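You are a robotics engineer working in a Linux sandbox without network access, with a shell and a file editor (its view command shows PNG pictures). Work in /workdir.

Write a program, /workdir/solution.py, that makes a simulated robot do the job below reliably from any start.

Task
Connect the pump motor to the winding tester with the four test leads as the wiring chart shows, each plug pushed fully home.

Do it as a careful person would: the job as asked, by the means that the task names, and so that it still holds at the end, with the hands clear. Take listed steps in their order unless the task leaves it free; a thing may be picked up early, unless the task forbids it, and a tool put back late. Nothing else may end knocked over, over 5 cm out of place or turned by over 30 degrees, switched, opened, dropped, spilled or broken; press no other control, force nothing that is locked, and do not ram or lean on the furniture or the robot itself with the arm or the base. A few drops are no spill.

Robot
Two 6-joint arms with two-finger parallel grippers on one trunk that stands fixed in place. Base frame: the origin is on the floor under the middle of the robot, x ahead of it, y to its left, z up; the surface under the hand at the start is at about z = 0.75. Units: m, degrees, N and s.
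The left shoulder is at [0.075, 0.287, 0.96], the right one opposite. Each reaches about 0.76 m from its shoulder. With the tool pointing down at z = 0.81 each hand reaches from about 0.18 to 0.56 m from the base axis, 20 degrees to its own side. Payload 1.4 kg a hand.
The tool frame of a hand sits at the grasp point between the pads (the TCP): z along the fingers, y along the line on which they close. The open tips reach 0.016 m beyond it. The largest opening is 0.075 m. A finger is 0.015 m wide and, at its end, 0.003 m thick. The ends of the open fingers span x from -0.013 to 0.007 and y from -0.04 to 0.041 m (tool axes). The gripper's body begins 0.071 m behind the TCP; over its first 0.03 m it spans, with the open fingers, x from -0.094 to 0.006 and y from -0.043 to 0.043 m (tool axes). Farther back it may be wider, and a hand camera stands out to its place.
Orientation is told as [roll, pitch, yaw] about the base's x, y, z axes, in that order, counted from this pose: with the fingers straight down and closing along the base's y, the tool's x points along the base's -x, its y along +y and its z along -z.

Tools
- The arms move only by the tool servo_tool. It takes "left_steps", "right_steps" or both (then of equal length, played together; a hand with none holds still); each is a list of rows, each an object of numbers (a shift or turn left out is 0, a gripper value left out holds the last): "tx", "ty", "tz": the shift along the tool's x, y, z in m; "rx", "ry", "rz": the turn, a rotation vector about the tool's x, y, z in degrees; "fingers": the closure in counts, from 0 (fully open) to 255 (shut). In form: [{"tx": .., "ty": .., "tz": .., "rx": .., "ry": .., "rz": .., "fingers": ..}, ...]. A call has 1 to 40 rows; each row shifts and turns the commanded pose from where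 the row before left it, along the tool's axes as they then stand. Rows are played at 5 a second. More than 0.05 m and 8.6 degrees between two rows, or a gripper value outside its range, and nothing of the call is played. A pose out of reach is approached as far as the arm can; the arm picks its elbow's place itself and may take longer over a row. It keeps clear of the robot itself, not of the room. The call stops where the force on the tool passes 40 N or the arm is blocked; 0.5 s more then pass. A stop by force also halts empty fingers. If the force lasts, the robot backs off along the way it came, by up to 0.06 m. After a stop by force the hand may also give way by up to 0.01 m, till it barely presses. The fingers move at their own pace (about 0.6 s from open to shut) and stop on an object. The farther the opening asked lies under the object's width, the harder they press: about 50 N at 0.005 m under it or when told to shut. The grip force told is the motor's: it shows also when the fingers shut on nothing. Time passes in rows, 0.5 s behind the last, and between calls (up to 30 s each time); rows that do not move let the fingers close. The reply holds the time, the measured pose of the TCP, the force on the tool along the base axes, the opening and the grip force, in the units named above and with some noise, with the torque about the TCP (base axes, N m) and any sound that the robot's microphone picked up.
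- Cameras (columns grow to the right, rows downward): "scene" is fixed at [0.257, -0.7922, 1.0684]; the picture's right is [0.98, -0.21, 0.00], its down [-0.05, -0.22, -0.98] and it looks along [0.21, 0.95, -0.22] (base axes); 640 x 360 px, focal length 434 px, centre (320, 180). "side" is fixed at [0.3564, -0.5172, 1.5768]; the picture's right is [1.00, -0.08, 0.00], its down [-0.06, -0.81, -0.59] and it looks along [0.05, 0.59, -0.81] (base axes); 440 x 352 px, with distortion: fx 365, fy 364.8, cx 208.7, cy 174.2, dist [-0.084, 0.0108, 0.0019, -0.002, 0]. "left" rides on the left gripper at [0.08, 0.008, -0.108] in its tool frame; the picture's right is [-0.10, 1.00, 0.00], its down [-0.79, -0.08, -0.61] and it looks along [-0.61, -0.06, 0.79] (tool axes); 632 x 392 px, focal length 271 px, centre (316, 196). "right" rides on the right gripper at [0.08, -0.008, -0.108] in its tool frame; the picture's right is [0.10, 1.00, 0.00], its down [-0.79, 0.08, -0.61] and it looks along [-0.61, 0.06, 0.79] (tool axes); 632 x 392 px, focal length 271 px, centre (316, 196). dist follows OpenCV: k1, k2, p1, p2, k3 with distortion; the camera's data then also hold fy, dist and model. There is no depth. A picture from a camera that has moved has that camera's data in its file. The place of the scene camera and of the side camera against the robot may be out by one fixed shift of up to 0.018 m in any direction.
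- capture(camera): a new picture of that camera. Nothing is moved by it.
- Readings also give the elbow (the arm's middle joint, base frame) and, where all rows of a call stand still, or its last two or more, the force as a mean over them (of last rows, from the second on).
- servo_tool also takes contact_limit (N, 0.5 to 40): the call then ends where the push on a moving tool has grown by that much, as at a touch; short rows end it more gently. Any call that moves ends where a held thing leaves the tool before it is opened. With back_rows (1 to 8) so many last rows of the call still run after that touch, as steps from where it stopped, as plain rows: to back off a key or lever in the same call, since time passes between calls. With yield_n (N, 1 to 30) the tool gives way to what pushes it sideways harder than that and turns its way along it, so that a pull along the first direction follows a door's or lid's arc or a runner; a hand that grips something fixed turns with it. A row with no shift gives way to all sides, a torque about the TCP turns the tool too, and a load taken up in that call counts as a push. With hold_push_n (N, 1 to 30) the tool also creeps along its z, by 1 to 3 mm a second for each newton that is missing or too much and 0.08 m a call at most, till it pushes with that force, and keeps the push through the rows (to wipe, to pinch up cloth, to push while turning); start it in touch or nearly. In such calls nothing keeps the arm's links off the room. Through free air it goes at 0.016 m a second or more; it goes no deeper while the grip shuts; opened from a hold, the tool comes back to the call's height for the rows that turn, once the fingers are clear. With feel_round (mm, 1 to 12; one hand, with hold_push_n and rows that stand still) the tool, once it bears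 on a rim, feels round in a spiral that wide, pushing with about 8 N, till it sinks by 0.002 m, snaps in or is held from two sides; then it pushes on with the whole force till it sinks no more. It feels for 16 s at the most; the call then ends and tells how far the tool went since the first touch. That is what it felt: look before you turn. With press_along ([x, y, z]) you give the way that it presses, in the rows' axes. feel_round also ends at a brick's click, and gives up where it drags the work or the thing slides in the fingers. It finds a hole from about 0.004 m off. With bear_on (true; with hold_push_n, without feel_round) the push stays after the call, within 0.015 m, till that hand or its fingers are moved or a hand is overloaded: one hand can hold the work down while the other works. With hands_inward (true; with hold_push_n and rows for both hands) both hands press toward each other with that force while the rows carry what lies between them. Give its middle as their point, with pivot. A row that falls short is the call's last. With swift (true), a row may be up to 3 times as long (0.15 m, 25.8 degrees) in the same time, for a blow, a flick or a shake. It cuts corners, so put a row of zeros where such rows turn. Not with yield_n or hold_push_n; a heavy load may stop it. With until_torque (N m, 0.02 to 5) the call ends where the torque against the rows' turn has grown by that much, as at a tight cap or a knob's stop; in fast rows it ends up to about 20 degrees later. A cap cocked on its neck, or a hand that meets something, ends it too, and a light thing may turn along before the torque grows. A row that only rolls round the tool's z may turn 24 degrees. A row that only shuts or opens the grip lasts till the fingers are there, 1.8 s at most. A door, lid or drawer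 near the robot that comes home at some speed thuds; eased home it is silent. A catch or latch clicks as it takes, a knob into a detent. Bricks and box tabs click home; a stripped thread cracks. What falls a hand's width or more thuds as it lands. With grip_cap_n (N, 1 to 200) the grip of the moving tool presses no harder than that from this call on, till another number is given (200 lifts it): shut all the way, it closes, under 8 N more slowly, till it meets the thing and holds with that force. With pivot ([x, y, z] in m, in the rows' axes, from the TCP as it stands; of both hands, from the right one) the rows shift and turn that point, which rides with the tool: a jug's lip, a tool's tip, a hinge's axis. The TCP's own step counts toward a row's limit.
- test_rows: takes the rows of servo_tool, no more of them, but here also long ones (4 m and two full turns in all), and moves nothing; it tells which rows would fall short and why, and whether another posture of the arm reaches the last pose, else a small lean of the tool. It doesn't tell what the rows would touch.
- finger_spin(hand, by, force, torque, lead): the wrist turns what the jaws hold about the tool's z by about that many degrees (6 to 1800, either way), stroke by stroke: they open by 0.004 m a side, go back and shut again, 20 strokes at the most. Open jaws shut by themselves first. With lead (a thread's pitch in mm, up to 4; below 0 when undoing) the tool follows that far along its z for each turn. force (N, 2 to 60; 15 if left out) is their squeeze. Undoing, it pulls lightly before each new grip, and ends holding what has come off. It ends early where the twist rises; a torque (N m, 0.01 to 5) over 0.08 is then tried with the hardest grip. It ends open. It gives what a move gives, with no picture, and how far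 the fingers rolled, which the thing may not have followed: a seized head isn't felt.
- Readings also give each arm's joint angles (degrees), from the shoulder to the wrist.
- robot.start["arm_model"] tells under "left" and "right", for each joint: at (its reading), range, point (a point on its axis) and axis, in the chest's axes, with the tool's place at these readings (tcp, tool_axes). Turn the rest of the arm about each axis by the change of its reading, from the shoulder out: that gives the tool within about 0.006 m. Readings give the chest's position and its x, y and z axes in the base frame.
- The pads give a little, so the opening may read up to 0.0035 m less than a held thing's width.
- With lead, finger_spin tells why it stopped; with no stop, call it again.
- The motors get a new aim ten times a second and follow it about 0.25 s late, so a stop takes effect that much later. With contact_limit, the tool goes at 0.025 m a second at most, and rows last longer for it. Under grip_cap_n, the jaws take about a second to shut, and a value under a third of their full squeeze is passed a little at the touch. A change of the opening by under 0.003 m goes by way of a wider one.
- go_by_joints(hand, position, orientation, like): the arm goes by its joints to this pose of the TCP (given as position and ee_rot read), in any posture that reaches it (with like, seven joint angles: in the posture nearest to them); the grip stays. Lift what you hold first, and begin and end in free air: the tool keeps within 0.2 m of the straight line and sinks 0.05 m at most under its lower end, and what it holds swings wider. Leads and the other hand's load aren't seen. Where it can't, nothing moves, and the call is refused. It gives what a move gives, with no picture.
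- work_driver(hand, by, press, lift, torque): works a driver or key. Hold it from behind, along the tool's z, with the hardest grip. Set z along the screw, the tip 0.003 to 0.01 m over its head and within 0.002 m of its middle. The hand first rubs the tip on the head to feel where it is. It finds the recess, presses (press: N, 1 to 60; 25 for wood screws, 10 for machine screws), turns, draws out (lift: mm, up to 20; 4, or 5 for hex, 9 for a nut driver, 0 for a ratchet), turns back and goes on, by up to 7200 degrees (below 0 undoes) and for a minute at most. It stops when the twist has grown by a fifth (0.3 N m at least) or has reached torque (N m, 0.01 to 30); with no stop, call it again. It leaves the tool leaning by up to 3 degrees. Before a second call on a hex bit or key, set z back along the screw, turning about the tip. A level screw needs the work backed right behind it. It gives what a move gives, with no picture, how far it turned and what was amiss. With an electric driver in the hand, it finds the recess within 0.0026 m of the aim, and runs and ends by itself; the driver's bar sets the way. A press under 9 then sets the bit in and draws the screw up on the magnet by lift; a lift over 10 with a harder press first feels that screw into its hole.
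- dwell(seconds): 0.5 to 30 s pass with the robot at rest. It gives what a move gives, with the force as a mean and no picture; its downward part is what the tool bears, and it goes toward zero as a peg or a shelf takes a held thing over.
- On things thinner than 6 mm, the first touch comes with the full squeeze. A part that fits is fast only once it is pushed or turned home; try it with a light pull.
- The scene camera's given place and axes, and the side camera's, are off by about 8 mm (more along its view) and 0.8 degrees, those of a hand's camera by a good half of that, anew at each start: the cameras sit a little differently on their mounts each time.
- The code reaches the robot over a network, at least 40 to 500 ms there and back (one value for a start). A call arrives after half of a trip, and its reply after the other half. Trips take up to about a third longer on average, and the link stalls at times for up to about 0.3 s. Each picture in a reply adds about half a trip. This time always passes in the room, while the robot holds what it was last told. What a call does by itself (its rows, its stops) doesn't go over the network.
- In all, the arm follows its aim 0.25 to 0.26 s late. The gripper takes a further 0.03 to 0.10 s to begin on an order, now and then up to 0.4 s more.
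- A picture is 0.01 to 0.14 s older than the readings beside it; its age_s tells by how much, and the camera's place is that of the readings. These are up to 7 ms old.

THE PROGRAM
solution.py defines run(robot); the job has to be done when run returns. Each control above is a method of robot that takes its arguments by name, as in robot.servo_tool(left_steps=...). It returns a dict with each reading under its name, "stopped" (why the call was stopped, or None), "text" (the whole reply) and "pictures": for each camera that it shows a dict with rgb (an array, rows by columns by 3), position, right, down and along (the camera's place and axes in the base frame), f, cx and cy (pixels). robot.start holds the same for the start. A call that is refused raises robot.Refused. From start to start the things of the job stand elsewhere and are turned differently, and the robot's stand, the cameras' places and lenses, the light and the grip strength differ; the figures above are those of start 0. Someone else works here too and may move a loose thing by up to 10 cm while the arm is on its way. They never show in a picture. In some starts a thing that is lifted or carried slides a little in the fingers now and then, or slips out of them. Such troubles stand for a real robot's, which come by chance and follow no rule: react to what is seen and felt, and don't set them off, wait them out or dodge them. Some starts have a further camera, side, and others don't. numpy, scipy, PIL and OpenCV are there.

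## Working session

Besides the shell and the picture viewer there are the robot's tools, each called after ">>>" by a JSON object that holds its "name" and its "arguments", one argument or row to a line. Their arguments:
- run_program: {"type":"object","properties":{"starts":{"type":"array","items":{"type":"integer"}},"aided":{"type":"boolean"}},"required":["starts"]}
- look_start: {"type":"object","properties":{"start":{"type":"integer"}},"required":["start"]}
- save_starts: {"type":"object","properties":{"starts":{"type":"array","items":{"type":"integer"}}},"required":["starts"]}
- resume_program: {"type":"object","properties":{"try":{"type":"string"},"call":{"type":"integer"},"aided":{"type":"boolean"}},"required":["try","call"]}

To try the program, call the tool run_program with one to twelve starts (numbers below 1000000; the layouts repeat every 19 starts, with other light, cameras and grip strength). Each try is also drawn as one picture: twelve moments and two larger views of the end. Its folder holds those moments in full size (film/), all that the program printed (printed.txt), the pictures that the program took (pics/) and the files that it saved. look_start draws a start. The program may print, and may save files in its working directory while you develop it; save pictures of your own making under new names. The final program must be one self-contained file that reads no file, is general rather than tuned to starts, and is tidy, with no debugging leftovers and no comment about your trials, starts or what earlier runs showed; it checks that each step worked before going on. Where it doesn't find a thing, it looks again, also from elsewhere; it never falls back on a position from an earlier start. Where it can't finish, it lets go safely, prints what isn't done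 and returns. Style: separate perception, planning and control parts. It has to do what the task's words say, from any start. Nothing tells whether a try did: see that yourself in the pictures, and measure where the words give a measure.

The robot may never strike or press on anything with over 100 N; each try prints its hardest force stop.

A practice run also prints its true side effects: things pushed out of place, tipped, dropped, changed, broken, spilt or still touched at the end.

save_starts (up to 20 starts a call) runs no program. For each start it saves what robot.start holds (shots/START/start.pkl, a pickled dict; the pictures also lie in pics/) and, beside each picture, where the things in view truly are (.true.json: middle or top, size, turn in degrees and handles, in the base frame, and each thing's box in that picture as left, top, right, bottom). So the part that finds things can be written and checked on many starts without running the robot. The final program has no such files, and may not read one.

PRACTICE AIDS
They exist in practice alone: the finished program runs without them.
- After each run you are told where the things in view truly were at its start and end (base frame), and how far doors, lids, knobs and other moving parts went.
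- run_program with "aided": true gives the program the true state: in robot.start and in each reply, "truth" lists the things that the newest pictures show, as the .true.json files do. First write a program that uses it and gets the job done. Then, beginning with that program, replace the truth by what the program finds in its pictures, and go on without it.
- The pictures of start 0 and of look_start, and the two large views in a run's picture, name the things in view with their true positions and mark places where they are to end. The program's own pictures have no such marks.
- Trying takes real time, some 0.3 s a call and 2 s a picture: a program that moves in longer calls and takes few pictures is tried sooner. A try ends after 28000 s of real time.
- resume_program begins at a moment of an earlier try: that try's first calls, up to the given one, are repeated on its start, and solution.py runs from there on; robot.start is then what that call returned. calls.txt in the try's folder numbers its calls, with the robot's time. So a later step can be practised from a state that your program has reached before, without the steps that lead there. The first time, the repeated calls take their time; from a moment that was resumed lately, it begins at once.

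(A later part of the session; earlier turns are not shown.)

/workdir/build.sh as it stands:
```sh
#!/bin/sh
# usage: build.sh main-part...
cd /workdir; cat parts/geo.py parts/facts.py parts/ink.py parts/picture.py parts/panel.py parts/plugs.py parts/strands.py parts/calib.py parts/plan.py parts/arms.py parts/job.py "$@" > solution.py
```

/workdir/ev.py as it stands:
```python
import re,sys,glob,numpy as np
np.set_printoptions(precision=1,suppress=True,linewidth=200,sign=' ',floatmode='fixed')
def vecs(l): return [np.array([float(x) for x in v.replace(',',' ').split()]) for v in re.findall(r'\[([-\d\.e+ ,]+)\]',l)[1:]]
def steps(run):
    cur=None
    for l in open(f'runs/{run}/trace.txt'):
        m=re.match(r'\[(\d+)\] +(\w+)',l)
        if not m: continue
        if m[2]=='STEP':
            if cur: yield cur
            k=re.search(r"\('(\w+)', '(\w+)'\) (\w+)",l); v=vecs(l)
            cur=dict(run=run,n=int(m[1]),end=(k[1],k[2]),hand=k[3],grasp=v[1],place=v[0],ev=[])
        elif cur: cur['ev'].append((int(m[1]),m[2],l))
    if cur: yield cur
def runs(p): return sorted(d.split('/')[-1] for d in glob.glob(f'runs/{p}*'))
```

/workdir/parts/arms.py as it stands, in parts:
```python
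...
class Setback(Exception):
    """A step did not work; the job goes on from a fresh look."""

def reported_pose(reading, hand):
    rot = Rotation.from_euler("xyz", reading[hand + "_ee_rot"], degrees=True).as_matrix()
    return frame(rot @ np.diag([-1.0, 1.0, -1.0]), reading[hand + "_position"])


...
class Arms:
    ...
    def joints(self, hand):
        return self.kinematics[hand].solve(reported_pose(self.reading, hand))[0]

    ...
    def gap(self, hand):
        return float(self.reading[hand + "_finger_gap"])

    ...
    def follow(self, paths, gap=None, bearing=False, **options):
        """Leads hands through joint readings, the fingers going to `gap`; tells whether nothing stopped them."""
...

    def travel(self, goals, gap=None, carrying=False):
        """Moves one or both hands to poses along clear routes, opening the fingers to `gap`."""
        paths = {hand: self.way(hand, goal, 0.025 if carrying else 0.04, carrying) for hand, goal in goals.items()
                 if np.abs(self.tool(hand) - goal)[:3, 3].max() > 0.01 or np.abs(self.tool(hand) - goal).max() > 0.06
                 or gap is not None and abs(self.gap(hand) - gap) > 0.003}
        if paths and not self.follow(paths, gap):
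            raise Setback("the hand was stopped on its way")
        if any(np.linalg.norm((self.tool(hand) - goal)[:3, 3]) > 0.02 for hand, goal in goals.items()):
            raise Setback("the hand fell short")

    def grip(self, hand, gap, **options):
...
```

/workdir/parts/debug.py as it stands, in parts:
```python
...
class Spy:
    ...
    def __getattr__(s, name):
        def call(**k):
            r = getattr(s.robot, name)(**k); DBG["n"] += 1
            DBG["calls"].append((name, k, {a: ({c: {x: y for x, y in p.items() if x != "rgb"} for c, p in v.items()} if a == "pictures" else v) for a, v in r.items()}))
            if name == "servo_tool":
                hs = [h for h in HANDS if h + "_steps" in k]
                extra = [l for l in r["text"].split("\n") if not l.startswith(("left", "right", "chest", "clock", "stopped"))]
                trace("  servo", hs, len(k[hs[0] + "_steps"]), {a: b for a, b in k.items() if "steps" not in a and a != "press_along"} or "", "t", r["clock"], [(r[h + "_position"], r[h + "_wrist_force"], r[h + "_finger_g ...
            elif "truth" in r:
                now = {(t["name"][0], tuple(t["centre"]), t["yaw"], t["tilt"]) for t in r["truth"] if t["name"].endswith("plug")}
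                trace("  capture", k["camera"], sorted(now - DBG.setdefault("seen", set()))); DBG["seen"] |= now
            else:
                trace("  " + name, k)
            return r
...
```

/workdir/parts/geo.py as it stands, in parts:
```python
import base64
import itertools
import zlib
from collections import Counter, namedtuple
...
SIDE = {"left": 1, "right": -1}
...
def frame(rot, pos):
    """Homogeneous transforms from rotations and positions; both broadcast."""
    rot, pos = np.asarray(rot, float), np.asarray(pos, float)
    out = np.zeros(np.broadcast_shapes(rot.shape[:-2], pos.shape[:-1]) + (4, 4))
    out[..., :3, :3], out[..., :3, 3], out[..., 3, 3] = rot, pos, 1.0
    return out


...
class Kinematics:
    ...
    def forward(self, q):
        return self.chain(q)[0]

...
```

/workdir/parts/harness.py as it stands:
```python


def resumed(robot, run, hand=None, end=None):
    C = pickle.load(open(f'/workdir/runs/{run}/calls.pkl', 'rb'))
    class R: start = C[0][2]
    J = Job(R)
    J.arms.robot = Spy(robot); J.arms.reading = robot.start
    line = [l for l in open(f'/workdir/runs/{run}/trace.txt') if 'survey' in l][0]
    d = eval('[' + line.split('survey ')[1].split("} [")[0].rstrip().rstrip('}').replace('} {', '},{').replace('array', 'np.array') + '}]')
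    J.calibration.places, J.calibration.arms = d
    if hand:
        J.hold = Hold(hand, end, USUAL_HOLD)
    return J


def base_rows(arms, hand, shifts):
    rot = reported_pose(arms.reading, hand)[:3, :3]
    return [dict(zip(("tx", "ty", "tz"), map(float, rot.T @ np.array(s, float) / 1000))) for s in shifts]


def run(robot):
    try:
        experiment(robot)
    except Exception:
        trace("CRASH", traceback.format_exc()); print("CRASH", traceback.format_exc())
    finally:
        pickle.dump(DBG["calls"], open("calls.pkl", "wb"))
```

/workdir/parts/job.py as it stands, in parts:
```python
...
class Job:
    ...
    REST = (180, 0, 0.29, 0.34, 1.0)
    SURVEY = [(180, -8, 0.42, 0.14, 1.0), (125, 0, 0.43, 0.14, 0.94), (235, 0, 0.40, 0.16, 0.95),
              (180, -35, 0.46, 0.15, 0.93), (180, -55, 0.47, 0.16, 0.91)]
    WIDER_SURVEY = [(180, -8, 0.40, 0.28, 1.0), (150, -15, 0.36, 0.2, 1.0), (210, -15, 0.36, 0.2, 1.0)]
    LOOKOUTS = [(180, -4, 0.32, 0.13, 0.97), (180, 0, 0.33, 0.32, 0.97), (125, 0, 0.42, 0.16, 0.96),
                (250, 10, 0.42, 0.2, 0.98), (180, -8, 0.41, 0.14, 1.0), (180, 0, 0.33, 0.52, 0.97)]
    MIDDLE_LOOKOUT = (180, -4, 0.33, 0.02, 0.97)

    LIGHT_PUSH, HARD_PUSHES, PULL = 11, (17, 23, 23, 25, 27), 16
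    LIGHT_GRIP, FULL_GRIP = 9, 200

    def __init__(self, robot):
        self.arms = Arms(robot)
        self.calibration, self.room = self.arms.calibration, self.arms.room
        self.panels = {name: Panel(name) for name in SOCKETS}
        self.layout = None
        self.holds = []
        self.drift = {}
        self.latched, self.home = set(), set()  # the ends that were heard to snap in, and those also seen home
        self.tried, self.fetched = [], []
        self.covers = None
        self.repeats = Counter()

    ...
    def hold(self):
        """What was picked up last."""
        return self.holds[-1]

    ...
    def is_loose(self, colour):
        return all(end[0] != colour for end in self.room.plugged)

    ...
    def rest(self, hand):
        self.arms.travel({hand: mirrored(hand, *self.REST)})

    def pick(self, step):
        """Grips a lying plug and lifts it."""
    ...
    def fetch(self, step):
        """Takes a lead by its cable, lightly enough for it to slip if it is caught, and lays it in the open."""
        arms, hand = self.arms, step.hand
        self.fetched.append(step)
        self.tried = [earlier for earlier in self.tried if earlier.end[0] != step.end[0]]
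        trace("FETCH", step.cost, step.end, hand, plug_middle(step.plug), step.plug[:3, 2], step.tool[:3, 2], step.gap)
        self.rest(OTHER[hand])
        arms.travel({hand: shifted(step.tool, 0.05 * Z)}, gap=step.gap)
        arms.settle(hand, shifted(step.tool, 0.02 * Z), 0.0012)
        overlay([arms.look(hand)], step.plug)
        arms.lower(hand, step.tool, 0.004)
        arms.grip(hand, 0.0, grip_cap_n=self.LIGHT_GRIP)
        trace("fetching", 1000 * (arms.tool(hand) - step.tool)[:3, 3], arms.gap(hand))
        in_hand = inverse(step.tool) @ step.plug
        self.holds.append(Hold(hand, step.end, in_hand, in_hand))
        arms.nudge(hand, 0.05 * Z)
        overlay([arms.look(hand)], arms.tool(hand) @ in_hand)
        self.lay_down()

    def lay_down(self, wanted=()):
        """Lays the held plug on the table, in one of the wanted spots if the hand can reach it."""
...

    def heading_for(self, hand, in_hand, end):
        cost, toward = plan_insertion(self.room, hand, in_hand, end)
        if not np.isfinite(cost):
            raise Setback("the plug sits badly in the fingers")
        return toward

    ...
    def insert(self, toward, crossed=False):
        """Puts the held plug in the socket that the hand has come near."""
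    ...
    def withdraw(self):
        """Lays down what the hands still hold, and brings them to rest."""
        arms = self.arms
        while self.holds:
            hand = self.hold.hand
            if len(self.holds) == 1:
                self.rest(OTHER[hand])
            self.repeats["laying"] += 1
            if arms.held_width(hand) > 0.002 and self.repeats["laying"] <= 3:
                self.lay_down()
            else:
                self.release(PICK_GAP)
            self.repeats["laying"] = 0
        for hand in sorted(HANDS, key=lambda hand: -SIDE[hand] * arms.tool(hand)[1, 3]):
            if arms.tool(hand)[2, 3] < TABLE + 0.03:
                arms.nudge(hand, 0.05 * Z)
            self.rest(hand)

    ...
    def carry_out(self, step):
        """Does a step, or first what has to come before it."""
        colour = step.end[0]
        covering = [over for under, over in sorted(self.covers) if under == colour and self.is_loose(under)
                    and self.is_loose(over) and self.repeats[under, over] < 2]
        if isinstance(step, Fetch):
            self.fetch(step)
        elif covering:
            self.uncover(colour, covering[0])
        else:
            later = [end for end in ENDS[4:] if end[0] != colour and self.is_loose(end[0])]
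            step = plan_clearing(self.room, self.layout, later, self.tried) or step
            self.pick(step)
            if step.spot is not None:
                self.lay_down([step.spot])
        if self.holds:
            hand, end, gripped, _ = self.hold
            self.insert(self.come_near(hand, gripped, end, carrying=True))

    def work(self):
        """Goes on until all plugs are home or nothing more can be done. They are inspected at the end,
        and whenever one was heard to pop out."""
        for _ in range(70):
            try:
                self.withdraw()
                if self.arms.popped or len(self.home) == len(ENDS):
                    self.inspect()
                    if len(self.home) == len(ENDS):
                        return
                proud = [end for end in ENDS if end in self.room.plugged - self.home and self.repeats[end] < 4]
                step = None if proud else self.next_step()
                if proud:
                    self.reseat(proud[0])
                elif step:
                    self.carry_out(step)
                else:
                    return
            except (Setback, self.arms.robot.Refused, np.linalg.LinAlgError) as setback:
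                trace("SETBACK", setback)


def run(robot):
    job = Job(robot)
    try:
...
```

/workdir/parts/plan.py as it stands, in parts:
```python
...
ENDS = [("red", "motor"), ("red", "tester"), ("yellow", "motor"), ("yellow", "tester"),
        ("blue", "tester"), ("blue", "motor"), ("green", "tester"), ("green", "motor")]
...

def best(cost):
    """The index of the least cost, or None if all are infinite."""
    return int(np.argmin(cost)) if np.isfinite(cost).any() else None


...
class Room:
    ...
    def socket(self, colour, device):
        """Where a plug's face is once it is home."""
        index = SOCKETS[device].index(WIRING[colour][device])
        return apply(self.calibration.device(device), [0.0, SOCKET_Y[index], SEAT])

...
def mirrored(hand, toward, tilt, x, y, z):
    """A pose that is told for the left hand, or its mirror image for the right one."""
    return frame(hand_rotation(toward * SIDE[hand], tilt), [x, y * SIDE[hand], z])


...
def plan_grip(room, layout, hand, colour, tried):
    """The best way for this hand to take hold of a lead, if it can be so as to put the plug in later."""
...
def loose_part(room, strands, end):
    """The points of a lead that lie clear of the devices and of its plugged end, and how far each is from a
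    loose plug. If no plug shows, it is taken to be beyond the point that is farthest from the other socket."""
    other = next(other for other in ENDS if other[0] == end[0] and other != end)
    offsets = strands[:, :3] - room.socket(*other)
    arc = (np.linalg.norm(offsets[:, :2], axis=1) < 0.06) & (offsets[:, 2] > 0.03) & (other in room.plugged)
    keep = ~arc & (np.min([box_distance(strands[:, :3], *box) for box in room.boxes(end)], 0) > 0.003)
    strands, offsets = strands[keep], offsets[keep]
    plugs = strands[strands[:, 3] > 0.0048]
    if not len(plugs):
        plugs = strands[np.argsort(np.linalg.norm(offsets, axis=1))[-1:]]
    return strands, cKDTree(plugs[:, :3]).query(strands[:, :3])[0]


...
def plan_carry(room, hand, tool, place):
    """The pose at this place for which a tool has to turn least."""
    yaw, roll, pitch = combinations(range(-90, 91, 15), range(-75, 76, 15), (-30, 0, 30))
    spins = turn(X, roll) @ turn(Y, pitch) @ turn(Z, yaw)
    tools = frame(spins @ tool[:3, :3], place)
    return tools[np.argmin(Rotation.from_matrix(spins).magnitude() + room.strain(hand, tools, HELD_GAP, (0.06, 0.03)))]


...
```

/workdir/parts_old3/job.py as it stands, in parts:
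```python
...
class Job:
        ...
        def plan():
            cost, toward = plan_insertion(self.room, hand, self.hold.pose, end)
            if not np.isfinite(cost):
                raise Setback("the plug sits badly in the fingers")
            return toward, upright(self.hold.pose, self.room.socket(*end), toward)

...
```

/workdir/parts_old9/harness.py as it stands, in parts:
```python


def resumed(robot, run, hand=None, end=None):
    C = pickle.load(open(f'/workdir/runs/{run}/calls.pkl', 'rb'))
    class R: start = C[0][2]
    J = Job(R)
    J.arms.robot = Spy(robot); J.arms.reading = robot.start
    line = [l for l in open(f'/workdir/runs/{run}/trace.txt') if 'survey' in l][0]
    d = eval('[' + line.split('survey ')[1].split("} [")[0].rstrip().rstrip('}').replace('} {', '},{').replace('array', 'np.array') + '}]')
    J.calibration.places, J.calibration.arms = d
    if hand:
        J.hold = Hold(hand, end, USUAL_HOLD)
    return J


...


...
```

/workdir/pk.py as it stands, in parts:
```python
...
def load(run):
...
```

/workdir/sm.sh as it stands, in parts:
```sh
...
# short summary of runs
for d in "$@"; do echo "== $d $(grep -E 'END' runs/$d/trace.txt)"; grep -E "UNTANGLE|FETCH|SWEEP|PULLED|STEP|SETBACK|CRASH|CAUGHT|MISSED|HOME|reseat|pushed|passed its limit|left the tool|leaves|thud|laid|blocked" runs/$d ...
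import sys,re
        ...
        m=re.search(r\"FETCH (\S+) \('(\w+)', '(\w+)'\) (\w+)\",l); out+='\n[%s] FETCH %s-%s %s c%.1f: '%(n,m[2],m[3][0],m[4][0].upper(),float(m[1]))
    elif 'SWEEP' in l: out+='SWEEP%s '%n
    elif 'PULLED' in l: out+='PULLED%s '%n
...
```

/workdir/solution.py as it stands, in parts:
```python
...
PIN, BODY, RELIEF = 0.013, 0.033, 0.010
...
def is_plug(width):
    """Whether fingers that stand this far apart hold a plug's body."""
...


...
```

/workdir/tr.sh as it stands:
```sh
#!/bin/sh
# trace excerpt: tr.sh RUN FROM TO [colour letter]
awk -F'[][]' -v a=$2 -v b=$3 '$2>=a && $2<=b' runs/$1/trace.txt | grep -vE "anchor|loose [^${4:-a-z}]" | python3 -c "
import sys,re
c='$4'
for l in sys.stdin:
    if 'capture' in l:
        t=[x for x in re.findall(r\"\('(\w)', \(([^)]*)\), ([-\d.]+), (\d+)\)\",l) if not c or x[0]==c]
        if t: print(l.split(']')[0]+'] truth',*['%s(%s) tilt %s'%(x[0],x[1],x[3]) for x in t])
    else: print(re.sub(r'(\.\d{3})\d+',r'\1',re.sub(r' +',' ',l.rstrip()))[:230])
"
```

```bash
cd /workdir && python3 - <<'E'
def edit(p,pairs):
    s=open(p).read()
    for a,b in pairs:
        assert s.count(a)==1,(p,s.count(a),a)
        s=s.replace(a,b)
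    open(p,'w').write(s)
edit('parts/debug.py',[('elif "truth" in r:','elif "truth" in r and "camera" in k:')])
edit('parts/arms.py',[
('''def reported_pose(reading, hand):
    rot = Rotation.from_euler("xyz", reading[hand + "_ee_rot"], degrees=True).as_matrix()
    return frame(rot @ np.diag([-1.0, 1.0, -1.0]), reading[hand + "_position"])
''','''class HeldBack(Setback):
    """A hand did not get where it was sent."""


FINGERS_DOWN = np.diag([-1.0, 1.0, -1.0])


def reported_pose(reading, hand):
    rot = Rotation.from_euler("xyz", reading[hand + "_ee_rot"], degrees=True).as_matrix()
    return frame(rot @ FINGERS_DOWN, reading[hand + "_position"])
'''),
('''    def travel(self, goals, gap=None, carrying=False):
''','''    def travel(self, goals, gap=None, carrying=False, **options):
'''),
('''        if paths and not self.follow(paths, gap):
            raise Setback("the hand was stopped on its way")
        if any(np.linalg.norm((self.tool(hand) - goal)[:3, 3]) > 0.02 for hand, goal in goals.items()):
            raise Setback("the hand fell short")
''','''        arrived = not paths or self.follow(paths, gap, **options)
        for hand in paths:
            if any(line.startswith(hand + " hand out of reach") and "at its end" in line
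                   for line in self.reading["text"].splitlines()):
                self.leave_limits(hand)
        if not arrived or any(np.linalg.norm((self.tool(hand) - goal)[:3, 3]) > 0.02 for hand, goal in goals.items()):
            raise HeldBack("the hand did not arrive")

    def leave_limits(self, hand):
        """Brings all joints well within their ranges. Rows cannot, once one has been pulled beyond its end."""
        kinematics = self.kinematics[hand]
        q = np.clip(self.joints(hand), kinematics.low + 5, kinematics.high - 5)
        pose = kinematics.forward(q)
        orientation = Rotation.from_matrix(pose[:3, :3] @ FINGERS_DOWN).as_euler("xyz", degrees=True)
        self.reading = self.robot.go_by_joints(hand=hand, position=pose[:3, 3].tolist(), orientation=orientation.tolist(),
                                               like=np.insert(q, 2, 0.0).tolist())
''')])
edit('parts/plan.py',[
('''def best(cost):''','''# From the top of a plug in its socket, the way on which the other end swings the lead over that device:
# forward, to the device's outer side and up.
OVERHEAD = [(-0.12, 0.38, 0.03), (-0.08, 0.40, 0.20), (-0.09, 0.27, 0.36), (-0.15, 0.05, 0.42),
            (-0.22, -0.16, 0.32), (-0.2, -0.22, 0.1)]


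def other_end(end):
    return next(other for other in ENDS if other[0] == end[0] and other != end)


def best(cost):'''),
('''    other = next(other for other in ENDS if other[0] == end[0] and other != end)
    offsets =''','''    other = other_end(end)
    offsets ='''),
('range(-75, 76, 15), (-30, 0, 30))','range(-75, 76, 15), range(-60, 61, 15))')])
edit('parts/job.py',[
('''        self.covers = None
        self.repeats''','''        self.covers, self.snagged = None, set()
        self.repeats'''),
('''    def heading_for(self''','''    def lift_over(self, end):
        """Frees a lead that has fallen behind the device that it is plugged into, and is caught round its outer
        side: swings it over the top to the front. The plugged end has been tugged, so it is to be seen to again."""
        arms, plugged = self.arms, other_end(end)
        hand = "left" if plugged[1] == "motor" else "right"
        step = plan_grip(self.room, self.layout, hand, end[0], self.tried)
        self.snagged.remove(end)
        self.home.discard(plugged)
        trace("LIFTOVER", end)
        if not step:
            raise Setback("the caught lead cannot be gripped")
        self.pick(step._replace(end=end))
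        top = self.room.socket(*plugged) + (BODY + RELIEF) * Z
        for place in top + np.array(OVERHEAD) * [1, SIDE[hand], 1]:
            with contextlib.suppress(Setback):
                arms.travel({hand: plan_carry(self.room, hand, arms.tool(hand), place)}, contact_limit=self.TUG)
            trace("overhead", place, arms.tool(hand)[:3, 3])
        self.lay_down()

    def heading_for(self'''),
("LIGHT_PUSH, HARD_PUSHES, PULL = 11, (17, 23, 23, 25, 27), 16","LIGHT_PUSH, HARD_PUSHES, PULL, TUG = 11, (17, 23, 23, 25, 27), 16, 20"),
('''        """Lays down what the hands still hold, and brings them to rest."""
        arms = self.arms
        while self.holds:
            hand = self.hold.hand
''','''        """Lays down what the hands still hold, a snagged lead where it came from, and brings them to rest."""
        arms = self.arms
        while self.holds:
            hand, end, _, _ = self.hold
'''),
('''<= 3:
                self.lay_down()''','''<= 3:
                self.lay_down([step.plug for step in self.tried if step.end == end and end in self.snagged][-1:])'''),
('''        elif covering:
''','''        elif step.end in self.snagged and not self.is_loose(colour):
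            self.lift_over(step.end)
        elif covering:
'''),
('''                trace("SETBACK", setback)
''','''                trace("SETBACK", setback)
                if isinstance(setback, HeldBack):
                    self.snagged |= {end for hand, end, _, _ in self.holds
                                     if other_end(end) in self.room.plugged and is_plug(self.arms.gap(hand))}
''')])
edit('parts/geo.py',[('import base64\n','import base64\nimport contextlib\n')])
edit('sm.sh',[('UNTANGLE|FETCH','UNTANGLE|LIFTOVER|FETCH'),("    elif 'SWEEP' in l","    elif 'LIFTOVER' in l: out+='LIFTOVER '\n    elif 'SWEEP' in l")])
E
./build.sh parts/debug.py parts/harness.py && cat > t69.py <<'E'
import pickle,numpy as np
src=open('solution.py').read(); exec(src)
def trace(*a): pass
class R: pass
for run in ('020_start138','020_start215'):
    C=pickle.load(open(f'runs/{run}/calls.pkl','rb')); R.start=C[0][2]
    class S: start=C[0][2]; Refused=Exception
    J=resumed(S,run)
    for plugged in [('yellow','motor'),('blue','motor'),('red','tester'),('green','tester')]:
        hand='left' if plugged[1]=='motor' else 'right'
        J.room.plugged={plugged}
        for tool in (mirrored(hand,-100,33,0.4,0.1,0.8),mirrored(hand,180,15,0.4,0.1,0.8),mirrored(hand,100,15,0.4,0.1,0.8)):
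            out=[]
            top=J.room.socket(*plugged)+0.043*Z
            for place in top+np.array(OVERHEAD)*[1,SIDE[hand],1]:
                t=plan_carry(J.room,hand,tool,place)
                m=J.calibration.joints(hand,t)[1]
                out.append('%4.0f/%3.0f'%(m,np.degrees(Rotation.from_matrix(t[:3,:3]@tool[:3,:3].T).magnitude())))
                if m>0: tool=t
            print(run,plugged,np.round(top,2),*out)
print(np.linalg.norm(OVERHEAD,axis=1))
E
python3 t69.py
```

```text
020_start138 ('yellow', 'motor') [0.56 0.18 0.84]   12/ 25   17/ 25   19/ 15   11/  0   12/ 27    9/  0
020_start138 ('yellow', 'motor') [0.56 0.18 0.84]    8/ 15   25/ 33   11/ 15   15/ 15   26/ 15   38/  0
020_start138 ('yellow', 'motor') [0.56 0.18 0.84]   12/  0    8/ 15   19/ 30   12/ 15   18/ 15   36/  0
020_start138 ('blue', 'motor') [0.56 0.3  0.84]   16/ 47   28/ 25   17/  0   18/  0   11/ 15   22/ 15
020_start138 ('blue', 'motor') [0.56 0.3  0.84]    7/ 27    9/ 27   20/ 21   26/ 15   24/ 15   31/  0
020_start138 ('blue', 'motor') [0.56 0.3  0.84]    8/ 15   12/ 33   22/ 15   20/ 15   15/ 15   32/  0
020_start138 ('red', 'tester') [ 0.56 -0.    0.85]   17/ 15   10/ 21   16/ 15   12/ 27   12/ 21   11/  0
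020_start138 ('red', 'tester') [ 0.56 -0.    0.85]   24/ 15   26/ 30   10/ 21   28/ 21   25/  0   45/  0
020_start138 ('red', 'tester') [ 0.56 -0.    0.85]   29/  0   10/ 15   12/ 33   18/ 33   13/ 21   18/  0
020_start138 ('green', 'tester') [ 0.56 -0.12  0.85]   10/ 21   18/ 25   24/ 15    9/  0   10/ 27    9/  0
020_start138 ('green', 'tester') [ 0.56 -0.12  0.85]   17/ 15   16/ 30   11/ 21   11/ 21   22/ 15   22/  0
020_start138 ('green', 'tester') [ 0.56 -0.12  0.85]   22/  0   11/ 15   18/ 30   19/ 21   19/ 15   19/  0
020_start215 ('yellow', 'motor') [0.49 0.04 0.84]    9/  0   17/ 35   15/ 15    9/  0    8/ 27    8/  0
020_start215 ('yellow', 'motor') [0.49 0.04 0.84]   16/  0   10/ 30   16/ 30   16/ 21    7/  0   37/  0
020_start215 ('yellow', 'motor') [0.49 0.04 0.84]   32/  0   21/ 15   16/ 30   11/ 25   20/ 15   40/  0
020_start215 ('blue', 'motor') [0.49 0.16 0.84]   17/ 21   14/ 25    7/ 15   21/ 15    9/ 21    9/  0
020_start215 ('blue', 'motor') [0.49 0.16 0.84]    8/  0   16/ 33   10/ 27   11/ 33   22/ 15   40/  0
020_start215 ('blue', 'motor') [0.49 0.16 0.84]   12/  0   11/ 15   10/ 21   14/ 33   17/ 21   24/  0
020_start215 ('red', 'tester') [ 0.5  -0.14  0.85]   15/ 21   11/ 25    8/ 21   13/ 21   12/ 30   11/  0
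020_start215 ('red', 'tester') [ 0.5  -0.14  0.85]    7/  0   14/ 33   18/ 30   16/ 21   12/ 15    9/ 15
020_start215 ('red', 'tester') [ 0.5  -0.14  0.85]   18/  0   11/ 15   10/ 33   20/ 42   11/ 15   15/  0
020_start215 ('green', 'tester') [ 0.5  -0.26  0.85]   10/ 33   21/ 33    8/ 15    9/ 21    8/ 33    9/  0
020_start215 ('green', 'tester') [ 0.5  -0.26  0.85]   10/ 15   23/ 33   26/ 21   13/ 21   19/ 30   25/  0
020_start215 ('green', 'tester') [ 0.5  -0.26  0.85]   18/ 15   17/ 21   22/ 21   10/ 27   13/ 33   20/  0
[0.3996 0.4543 0.4589 0.4488 0.42   0.3137]
```

```bash
cd /workdir && cat > exp_a.py <<'E'

def experiment(robot):
    J = resumed(robot, '020_start138')
    done = {('red','motor'),('red','tester'),('yellow','motor')}
    J.room.plugged |= done; J.home |= done; J.latched |= done
    J.work(); J.withdraw()
    print(J.home)
E
./build.sh parts/debug.py parts/harness.py exp_a.py
```

```text
(no output)
```

>>> {"name": "resume_program", "arguments": {
  "try": "020_start138",
  "call": 201,
  "aided": true
}}

```text
start 138: the program ran to its end; ended at 1283 s after 535 calls; force stops 1, the hardest at 45 N; side effects: none; picture: runs/023_start138/film.png
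truly, at the start (base frame, m): red test lead middle [0.357, 0.303, 0.753]; red test plug middle [0.31, 0.143, 0.756], turned 171.0 degrees; red test plug middle [0.351, 0.139, 0.756], turned 175.0 degrees; blue test lead middle [0.444, -0.227, 0.753]; blue test plug middle [0.427, -0.063, 0.756], turned -2.0 degrees; blue test plug middle [0.471, -0.064, 0.756], turned -2.0 degrees; yellow test lead middle [0.389, 0.269, 0.754]; yellow test plug middle [0.394, 0.103, 0.756], turned -171.0 degrees; yellow test plug middle [0.437, 0.111, 0.756], turned -169.0 degrees; green test lead middle [0.422, -0.156, 0.753]; green test plug middle [0.4, 0.008, 0.756], turned -1.0 degrees; green test plug middle [0.444, 0.008, 0.756], turned -1.0 degrees
truly, at the end (base frame, m): red test lead middle [0.531, 0.147, 0.82]; red test plug middle [0.552, 0.23, 0.808], turned 86.0 degrees; red test plug middle [0.559, 0.01, 0.816], turned -149.0 degrees; blue test lead middle [0.548, 0.129, 0.834]; blue test plug middle [0.552, 0.31, 0.808], turned -93.0 degrees; blue test plug middle [0.559, -0.03, 0.816], turned 90.0 degrees; yellow test lead middle [0.571, 0.068, 0.854]; yellow test plug middle [0.552, 0.19, 0.809], turned 43.0 degrees; yellow test plug middle [0.559, -0.07, 0.816], turned -81.0 degrees; green test lead middle [0.527, 0.064, 0.84]; green test plug middle [0.559, -0.11, 0.816], turned 90.0 degrees; green test plug middle [0.552, 0.27, 0.808], turned 38.0 degrees
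{('blue', 'motor'), ('red', 'motor'), ('blue', 'tester'), ('yellow', 'motor'), ('green', 'tester'), ('red', 'tester'), ('yellow', 'tester'), ('green', 'motor')}
```

```bash
cd /workdir && ./sm.sh 023_start138 | cut -c1-220; grep -E "overhead|LIFTOVER" -A0 runs/023_start138/trace.txt; N=$(grep LIFTOVER runs/023_start138/trace.txt | head -1 | tr -d '[' | cut -d']' -f1); ./tr.sh 023_start138 $N $((N+32)) y | grep -E "servo|truth|seat" | cut -c1-190; grep -E "seat \('yellow', 'motor" runs/023_start138/trace.txt; python3 - <<'E'
import pickle
c=pickle.load(open('runs/023_start138/calls.pkl','rb'))
last=None
for i,(n,k,r) in enumerate(c):
    for t in r.get('truth') or []:
        if t['name']=='yellow test plug' and abs(t['centre'][1]-0.19)<0.01 and t['centre'][0]>0.54:
            v=(t['centre'],t['tilt'])
            if v!=last: print(i,v,end='; '); last=v
E
```

```text
== 023_start138 
[3] yellow-t L c0.7: FSTOP11 <11:the hand did not arrive> laid LIFTOVER 
[19] yellow-t L c6.6: laid 
   [43] reseat 
[48] yellow-t L c2.0: 11 O 17! 23 HOME UNTANGLE(blue green right False) 
[83] green-t R c3.3: laid 
[101] blue-t R c0.3: 11 O 17! 23 HOME 
[133] blue-m R c7.5 MOVE: laid 
[149] blue-m L c5.9: 11 x11 x11 x11 x11 x<217:the pin does not find its hole> laid 
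[227] blue-m L c4.0: <241:the plug has slid in the fingers> laid 
[250] blue-m L c5.0: 11 x11 x11 x11 x11 x<320:the pin does not find its hole> laid 
[330] blue-m L c7.0: 11 x11 x11 x11 x11 x<399:the pin does not find its hole> laid 
[408] blue-m L c3.4 MOVE: <411:the plug is not where it was> 
[415] blue-m L c5.0: 11 O 17! 23 HOME 
[450] green-t R c1.0: 11 O 17! 23 HOME 
[483] green-m R c8.6 MOVE: laid 
[498] green-m L c3.8: 11 O 17 23! HOME
[19] LIFTOVER ('yellow', 'tester')
--
[28] overhead [0.4371 0.5592 0.8715] [0.4366 0.5591 0.8702]
--
[29] overhead [0.4771 0.5792 1.0415] [0.4754 0.5802 1.0426]
--
[30] overhead [0.4671 0.4492 1.2015] [0.4685 0.4472 1.2037]
--
[31] overhead [0.4071 0.2292 1.2615] [0.4084 0.23   1.2616]
--
[32] overhead [0.3371 0.0192 1.1615] [0.3359 0.0192 1.1572]
--
[33] overhead [ 0.3571 -0.0408  0.9415] [ 0.3593 -0.0427  0.9475]
[20] servo ['right'] 7 t 378.9 [([0.296, -0.333, 0.996], [2.4, -0.1, -0.2], 0.075)] ['stops so far: 1, the hardest at 45 N']
[21] servo ['left'] 5 t 380.6 [([0.392, 0.145, 0.798], [-3.0, 0.5, -0.7], 0.029)] ['stops so far: 1, the hardest at 45 N']
[23] servo ['left'] 3 t 382.4 [([0.39, 0.143, 0.779], [2.7, -1.2, -0.6], 0.029)] ['stops so far: 1, the hardest at 45 N']
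[24] servo ['left'] 5 {'contact_limit': 14} t 384.4 [([0.391, 0.142, 0.764], [-0.6, 0.8, 1.6], 0.029)] stopped in row 5 (left hand): the force on the tool changed by as much as was asked; th
[25] servo ['left'] 2 {'contact_limit': 14} t 385.7 [([0.390, 0.143, 0.765], [-0.4, 0.4, 1.7], 0.029)] stopped in row 2 (left hand): the force on the tool changed by as much as was asked; th
[26] servo ['left'] 1 t 386.8 [([0.391, 0.144, 0.764], [0.9, -0.6, 3.8], 0.013)] ['stops so far: 1, the hardest at 45 N']
[27] servo ['left'] 4 t 388.3 [([0.391, 0.144, 0.806], [0.0, 0.1, -0.7], 0.013)] ['stops so far: 1, the hardest at 45 N']
[28] servo ['left'] 13 {'contact_limit': 20} t 406.9 [([0.424, 0.562, 0.866], [0.3, -1.0, -0.2], 0.013)] ['stops so far: 1, the hardest at 45 N']
[29] servo ['left'] 5 {'contact_limit': 20} t 414.8 [([0.462, 0.583, 1.037], [-1.0, 0.0, -2.1], 0.013)] ['stops so far: 1, the hardest at 45 N']
[30] servo ['left'] 6 {'contact_limit': 20} t 423.7 [([0.458, 0.453, 1.194], [-0.8, 0.9, -1.8], 0.013)] ['stops so far: 1, the hardest at 45 N']
[31] servo ['left'] 7 {'contact_limit': 20} t 433.8 [([0.405, 0.240, 1.249], [-1.2, 0.4, -1.4], 0.013)] ['stops so far: 1, the hardest at 45 N']
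[32] servo ['left'] 7 {'contact_limit': 20} t 444.2 [([0.340, 0.032, 1.146], [0.1, 1.6, -1.6], 0.013)] ['stops so far: 1, the hardest at 45 N']
[33] servo ['left'] 7 {'contact_limit': 20} t 454.2 [([0.366, -0.029, 0.937], [1.0, -1.1, 2.1], 0.013)] ['stops so far: 1, the hardest at 45 N']
[34] servo ['left'] 16 t 458.6 [([0.331, -0.025, 0.786], [-0.6, 2.6, 1.3], 0.013)] ['stops so far: 1, the hardest at 45 N']
[35] servo ['left'] 7 {'contact_limit': 14} t 460.8 [([0.330, -0.026, 0.766], [0.9, -1.0, 1.9], 0.013)] stopped in row 7 (left hand): the force on the tool changed by as much as was asked; t
[36] servo ['left'] 3 {'contact_limit': 14} t 462.3 [([0.330, -0.026, 0.766], [0.4, 0.6, 2.6], 0.013)] stopped in row 3 (left hand): the force on the tool changed by as much as was asked; th
[37] servo ['left'] 1 {'grip_cap_n': 200} t 463.4 [([0.326, -0.023, 0.766], [-1.7, 2.8, 3.3], 0.029)] ['stops so far: 1, the hardest at 45 N']
[38] servo ['left'] 4 t 464.9 [([0.329, -0.025, 0.816], [0.1, 0.0, -1.9], 0.029)] ['stops so far: 1, the hardest at 45 N']
[39] servo ['left'] 12 t 468.0 [([0.279, 0.344, 0.998], [2.3, 1.0, 1.4], 0.029)] ['stops so far: 1, the hardest at 45 N']
[40] servo ['left'] 11 t 471.5 [([0.491, 0.189, 0.861], [-0.3, -0.4, 2.0], 0.029)] ['stops so far: 1, the hardest at 45 N']
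[41] servo ['right'] 25 t 478.0 [([0.474, 0.070, 0.843], [-2.4, -2.1, 0.3], 0.002)] ['stops so far: 1, the hardest at 45 N']
[42] truth y(0.324, -0.039, 0.757) tilt 85 y(0.552, 0.19, 0.809) tilt 0
[43] reseat [0.128 0.255 0.222] [ 0.002 0.026 -0.999] [1. 0.989 0.996 0.839]
[44] servo ['left'] 11 t 482.7 [([0.279, 0.341, 0.991], [1.5, 0.3, -0.2], 0.029)] ['stops so far: 1, the hardest at 45 N']
[45] servo ['right'] 23 t 488.6 [([0.290, -0.330, 0.996], [0.1, 0.1, -0.9], 0.002)] ['stops so far: 1, the hardest at 45 N']
[46] servo ['left', 'right'] 7 t 490.7 [([0.309, 0.138, 0.968], [-0.3, -0.9, 0.6], 0.075), ([0.318, -0.119, 0.972], [-2.2, -1.3, -1.3], 0.075)] ['stops so far: 1, the hardest at 45 N']
[49] servo ['right'] 7 t 494.7 [([0.296, -0.335, 0.995], [1.8, 0.1, 0.7], 0.075)] ['stops so far: 1, the hardest at 45 N']
[50] servo ['left'] 10 t 497.4 [([0.340, -0.017, 0.805], [2.7, -0.3, 0.2], 0.030)] ['stops so far: 1, the hardest at 45 N']
[531] seat ('yellow', 'motor') [-0.3851  0.0085 -0.0728] [-0.0187 -0.0039 -0.9998] 1.0 0.9963
0 ([0.552, 0.19, 0.808], 2); 10 ([0.552, 0.19, 0.808], 1); 11 ([0.554, 0.192, 0.808], 9); 12 ([0.553, 0.191, 0.809], 6); 15 ([0.553, 0.191, 0.809], 2); 27 ([0.552, 0.191, 0.809], 2); 28 ([0.552, 0.19, 0.809], 1); 31 ([0.552, 0.19, 0.809], 0); 
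```

View /workdir/runs/023_start138/film.png

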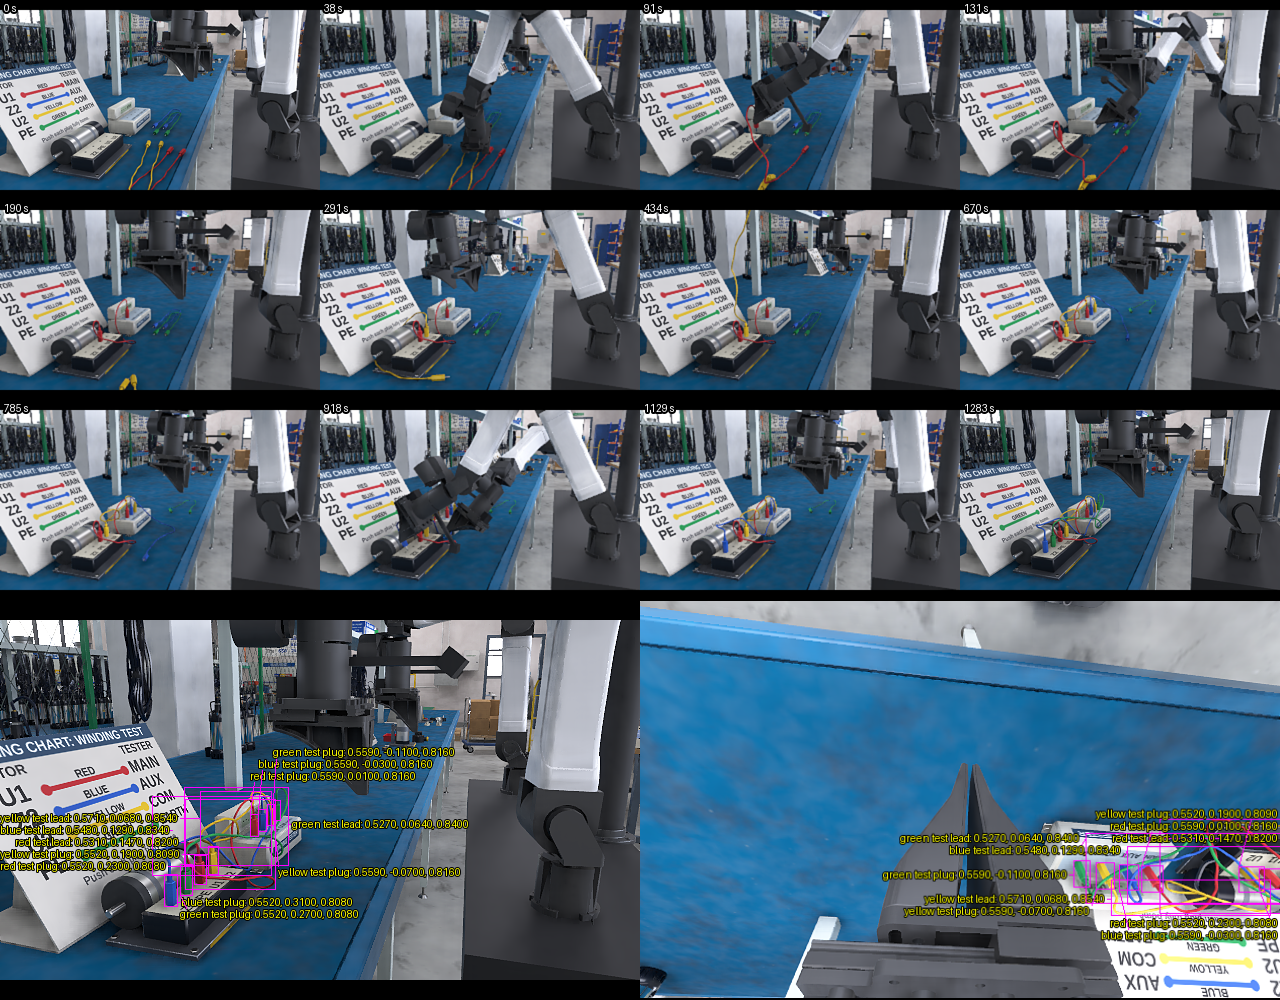

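```bash
cd /workdir && grep -E "pop" runs/020_start138/trace.txt | cut -c1-60; cat t47.py | head -30; python3 t47.py 023 3 | cut -c1-200; ./tr.sh 023_start138 149 185 b | grep -E "truth|locate|hold|ready|MISSED|hover|touch|STEP" | cut -c1-200
```

```text
[289]   servo ['left'] 11  t 512.2 [([0.3897, 0.2644, 0.9665
"""attempts at holes"""
from ev import *
for r in runs(sys.argv[1]):
    for s in steps(r):
        E=s['ev']; L=[]
        for i,e in enumerate(E):
            if e[1] in('CAUGHT','MISSED'):
                back=E[:i][::-1]; g=lambda k,j=0:vecs([x for x in back if x[1]==k][j][2])
                rd=g('ready'); T=[x[2] for x in back if x[1]=='capture' and f"('{s['end'][0][0]}', (0.5" in x[2] or x[1]=='capture' and f"('{s['end'][0][0]}', (0.49" in x[2]]
                t=re.findall(r"\('%s', \((0.[45]\d*, [-\d.]+, 0.8\d*)\), [-\d.]+, (\d+)"%s['end'][0][0],T[0]) if T else ''
                L.append(f"   {e[0]} {e[1][0]} aim{rd[0]} astray{rd[1]} tip{vecs(e[2])[0]} hold{g('hold')[0]} ag{np.round(100*g('locate')[2][[1,3]]).astype(int)} {t}".replace('[ ','[').replace('  ',' '))
        if len(L)>int(sys.argv[2]): print(r[-3:],s['end'],s['hand'],s['grasp']); print('\n'.join(L))
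138 ('blue', 'motor') left [ 30.0 -10.0 -16.0]
  170 M aim[-0.5 0.0] astray[-0.2 -0.3 1.6] tip[4.1 -1.0 -0.0] hold[2.3 -2.9 -0.3] ag[95 68] [('0.557, 0.31, 0.82', '19')]
  180 M aim[-0.2 0.5] astray[-0.1 -0.4 3.3] tip[4.9 2.7 -0.6] hold[2.3 -2.3 -0.5] ag[95 71] [('0.557, 0.313, 0.82', '21')]
  191 M aim[-1.0 1.0] astray[-0.7 -0.6 2.5] tip[3.2 0.9 -0.1] hold[2.3 -1.7 -0.6] ag[95 67] [('0.556, 0.312, 0.82', '24')]
  200 M aim[0.5 0.5] astray[-0.3 -0.2 4.5] tip[3.9 0.9 -0.6] hold[2.3 -1.0 -1.1] ag[94 70] [('0.556, 0.311, 0.819', '26')]
  211 M aim[0.0 -1.2] astray[-0.7 0.4 4.0] tip[2.1 -1.0 -1.3] hold[2.4 -0.2 -1.7] ag[94 86] [('0.555, 0.308, 0.819', '28')]
138 ('blue', 'motor') left [ 33.0   0.0   0.0]
  271 M aim[-0.5 0.0] astray[0.1 -0.2 3.1] tip[2.4 0.9 0.2] hold[2.1 -1.6 -0.7] ag[ 96 100] [('0.555, 0.311, 0.82', '17')]
  282 M aim[-0.8 0.5] astray[-0.1 1.4 3.8] tip[2.7 1.4 0.2] hold[2.2 -1.7 -0.8] ag[ 96 100] [('0.556, 0.312, 0.82', '19')]
  293 M aim[-1.0 0.2] astray[-0.8 -0.5 2.9] tip[0.2 -0.3 0.2] hold[2.1 -1.3 -1.0] ag[ 96 100] [('0.554, 0.31, 0.82', '20')]
  303 M aim[0.0 0.5] astray[-0.3 -0.0 3.1] tip[3.0 0.6 -0.0] hold[2.2 -0.7 -1.3] ag[95 99] [('0.556, 0.311, 0.82', '19')]
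  314 M aim[0.0 -1.0] astray[-0.4 -0.2 4.4] tip[2.4 -1.1 -0.0] hold[2.1 -1.1 -1.2] ag[95 99] [('0.556, 0.309, 0.82', '21')]
138 ('blue', 'motor') left [ 33.0   0.0   0.0]
  353 M aim[-0.5 0.0] astray[-0.7 0.3 1.6] tip[1.0 0.4 -1.2] hold[2.1 4.6 3.2] ag[98 96] [('0.551, 0.31, 0.821', '16')]
  362 M aim[0.0 0.0] astray[-0.1 0.0 3.9] tip[3.9 0.3 -1.3] hold[2.1 4.9 3.1] ag[98 98] [('0.554, 0.31, 0.821', '16')]
  372 M aim[-0.5 -1.0] astray[-0.2 -0.3 3.9] tip[1.5 -1.4 -1.2] hold[2.1 4.9 3.1] ag[98 97] [('0.551, 0.309, 0.821', '16')]
  382 M aim[0.0 1.0] astray[-0.2 0.2 3.8] tip[1.7 1.4 -1.1] hold[2.1 5.0 3.0] ag[97 96] [('0.552, 0.312, 0.821', '15')]
  393 M aim[0.8 -0.5] astray[0.8 0.5 4.0] tip[6.9 -0.8 -1.3] hold[2.1 4.9 3.0] ag[98 96] [('0.557, 0.309, 0.821', '16')]
[149] STEP 5.895 ('blue', 'motor') left [0.393 0.060 0.756] 100.956 [ 30. -10. -16.] False
[152] hover [-10.480 -6.032 0.696] 17.791 1.698
[154] touch [-1.418 0.922 0.259]
[160] truth b(0.554, 0.308, 0.843) tilt 18 b(0.559, -0.03, 0.816) tilt 0
[161] truth b(0.555, 0.308, 0.843) tilt 18
[161] locate 0.012 tip [ 2.178 -2.122 21.881] dir [-0.008 0.002 -1. ] seen [0.971 0.980 0.313 0.886 ] moved [ 2.118 -2.974 0.168 -10.987 1.384 522.961]
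[161] hold [ 2.118 -2.974 0.168] 0.886 False
[163] truth b(0.552, 0.308, 0.829) tilt 18
[164] locate 0.012 tip [-0.515 -2.277 8.135] dir [-0.017 0.003 -0.999] seen [0.938 0.958 0.347 0.842] moved [ 0.206 0.115 -0.463 -12.799 1.234 522.105]
[164] hold [ 2.324 -2.858 -0.294] 0.842 False
[166] ready [-0.5 0. ] [-0.178 -0.278 1.580]
[169] truth b(0.557, 0.31, 0.82) tilt 19
[170] locate 0.012 tip [ 4.064 -0.999 -0.018 ] dir [-0.005 -0.004 -1. ] seen [0.935 0.949 0.342 0.681] moved [ -0.043 -0.486 -0.409 -3.720 1.548 527.790]
[170] MISSED [ 4.064 -0.999 -0.018 ]
[173] truth b(0.551, 0.311, 0.826) tilt 20
[174] locate 0.012 tip [-0.952 0.921 5.878] dir [-0.012 -0.003 -0.999] seen [0.938 0.958 0.340 0.821] moved [ 0.001 0.563 -0.194 -13.478 2.875 523.107]
[174] hold [ 2.325 -2.295 -0.489 ] 0.821 False
[176] ready [-0.25 0.5 ] [-0.102 -0.375 3.251]
[179] truth b(0.557, 0.313, 0.82) tilt 21
[180] locate 0.012 tip [ 4.899 2.743 -0.581] dir [ 0.003 0.007 -1. ] seen [0.93 0.948 0.318 0.706] moved [ -0.152 0.746 -0.411 -8.709 2.160 528.166]
[180] MISSED [ 4.899 2.743 -0.581]
[183] truth b(0.552, 0.313, 0.827) tilt 22
[184] locate 0.012 tip [-0.085 2.836 6.295 ] dir [-0.010 0.006 -0.999] seen [0.937 0.955 0.318 0.845] moved [ -0.023 0.553 -0.088 -11.941 2.082 522.937]
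[184] hold [ 2.302 -1.742 -0.577] 0.845 False
```

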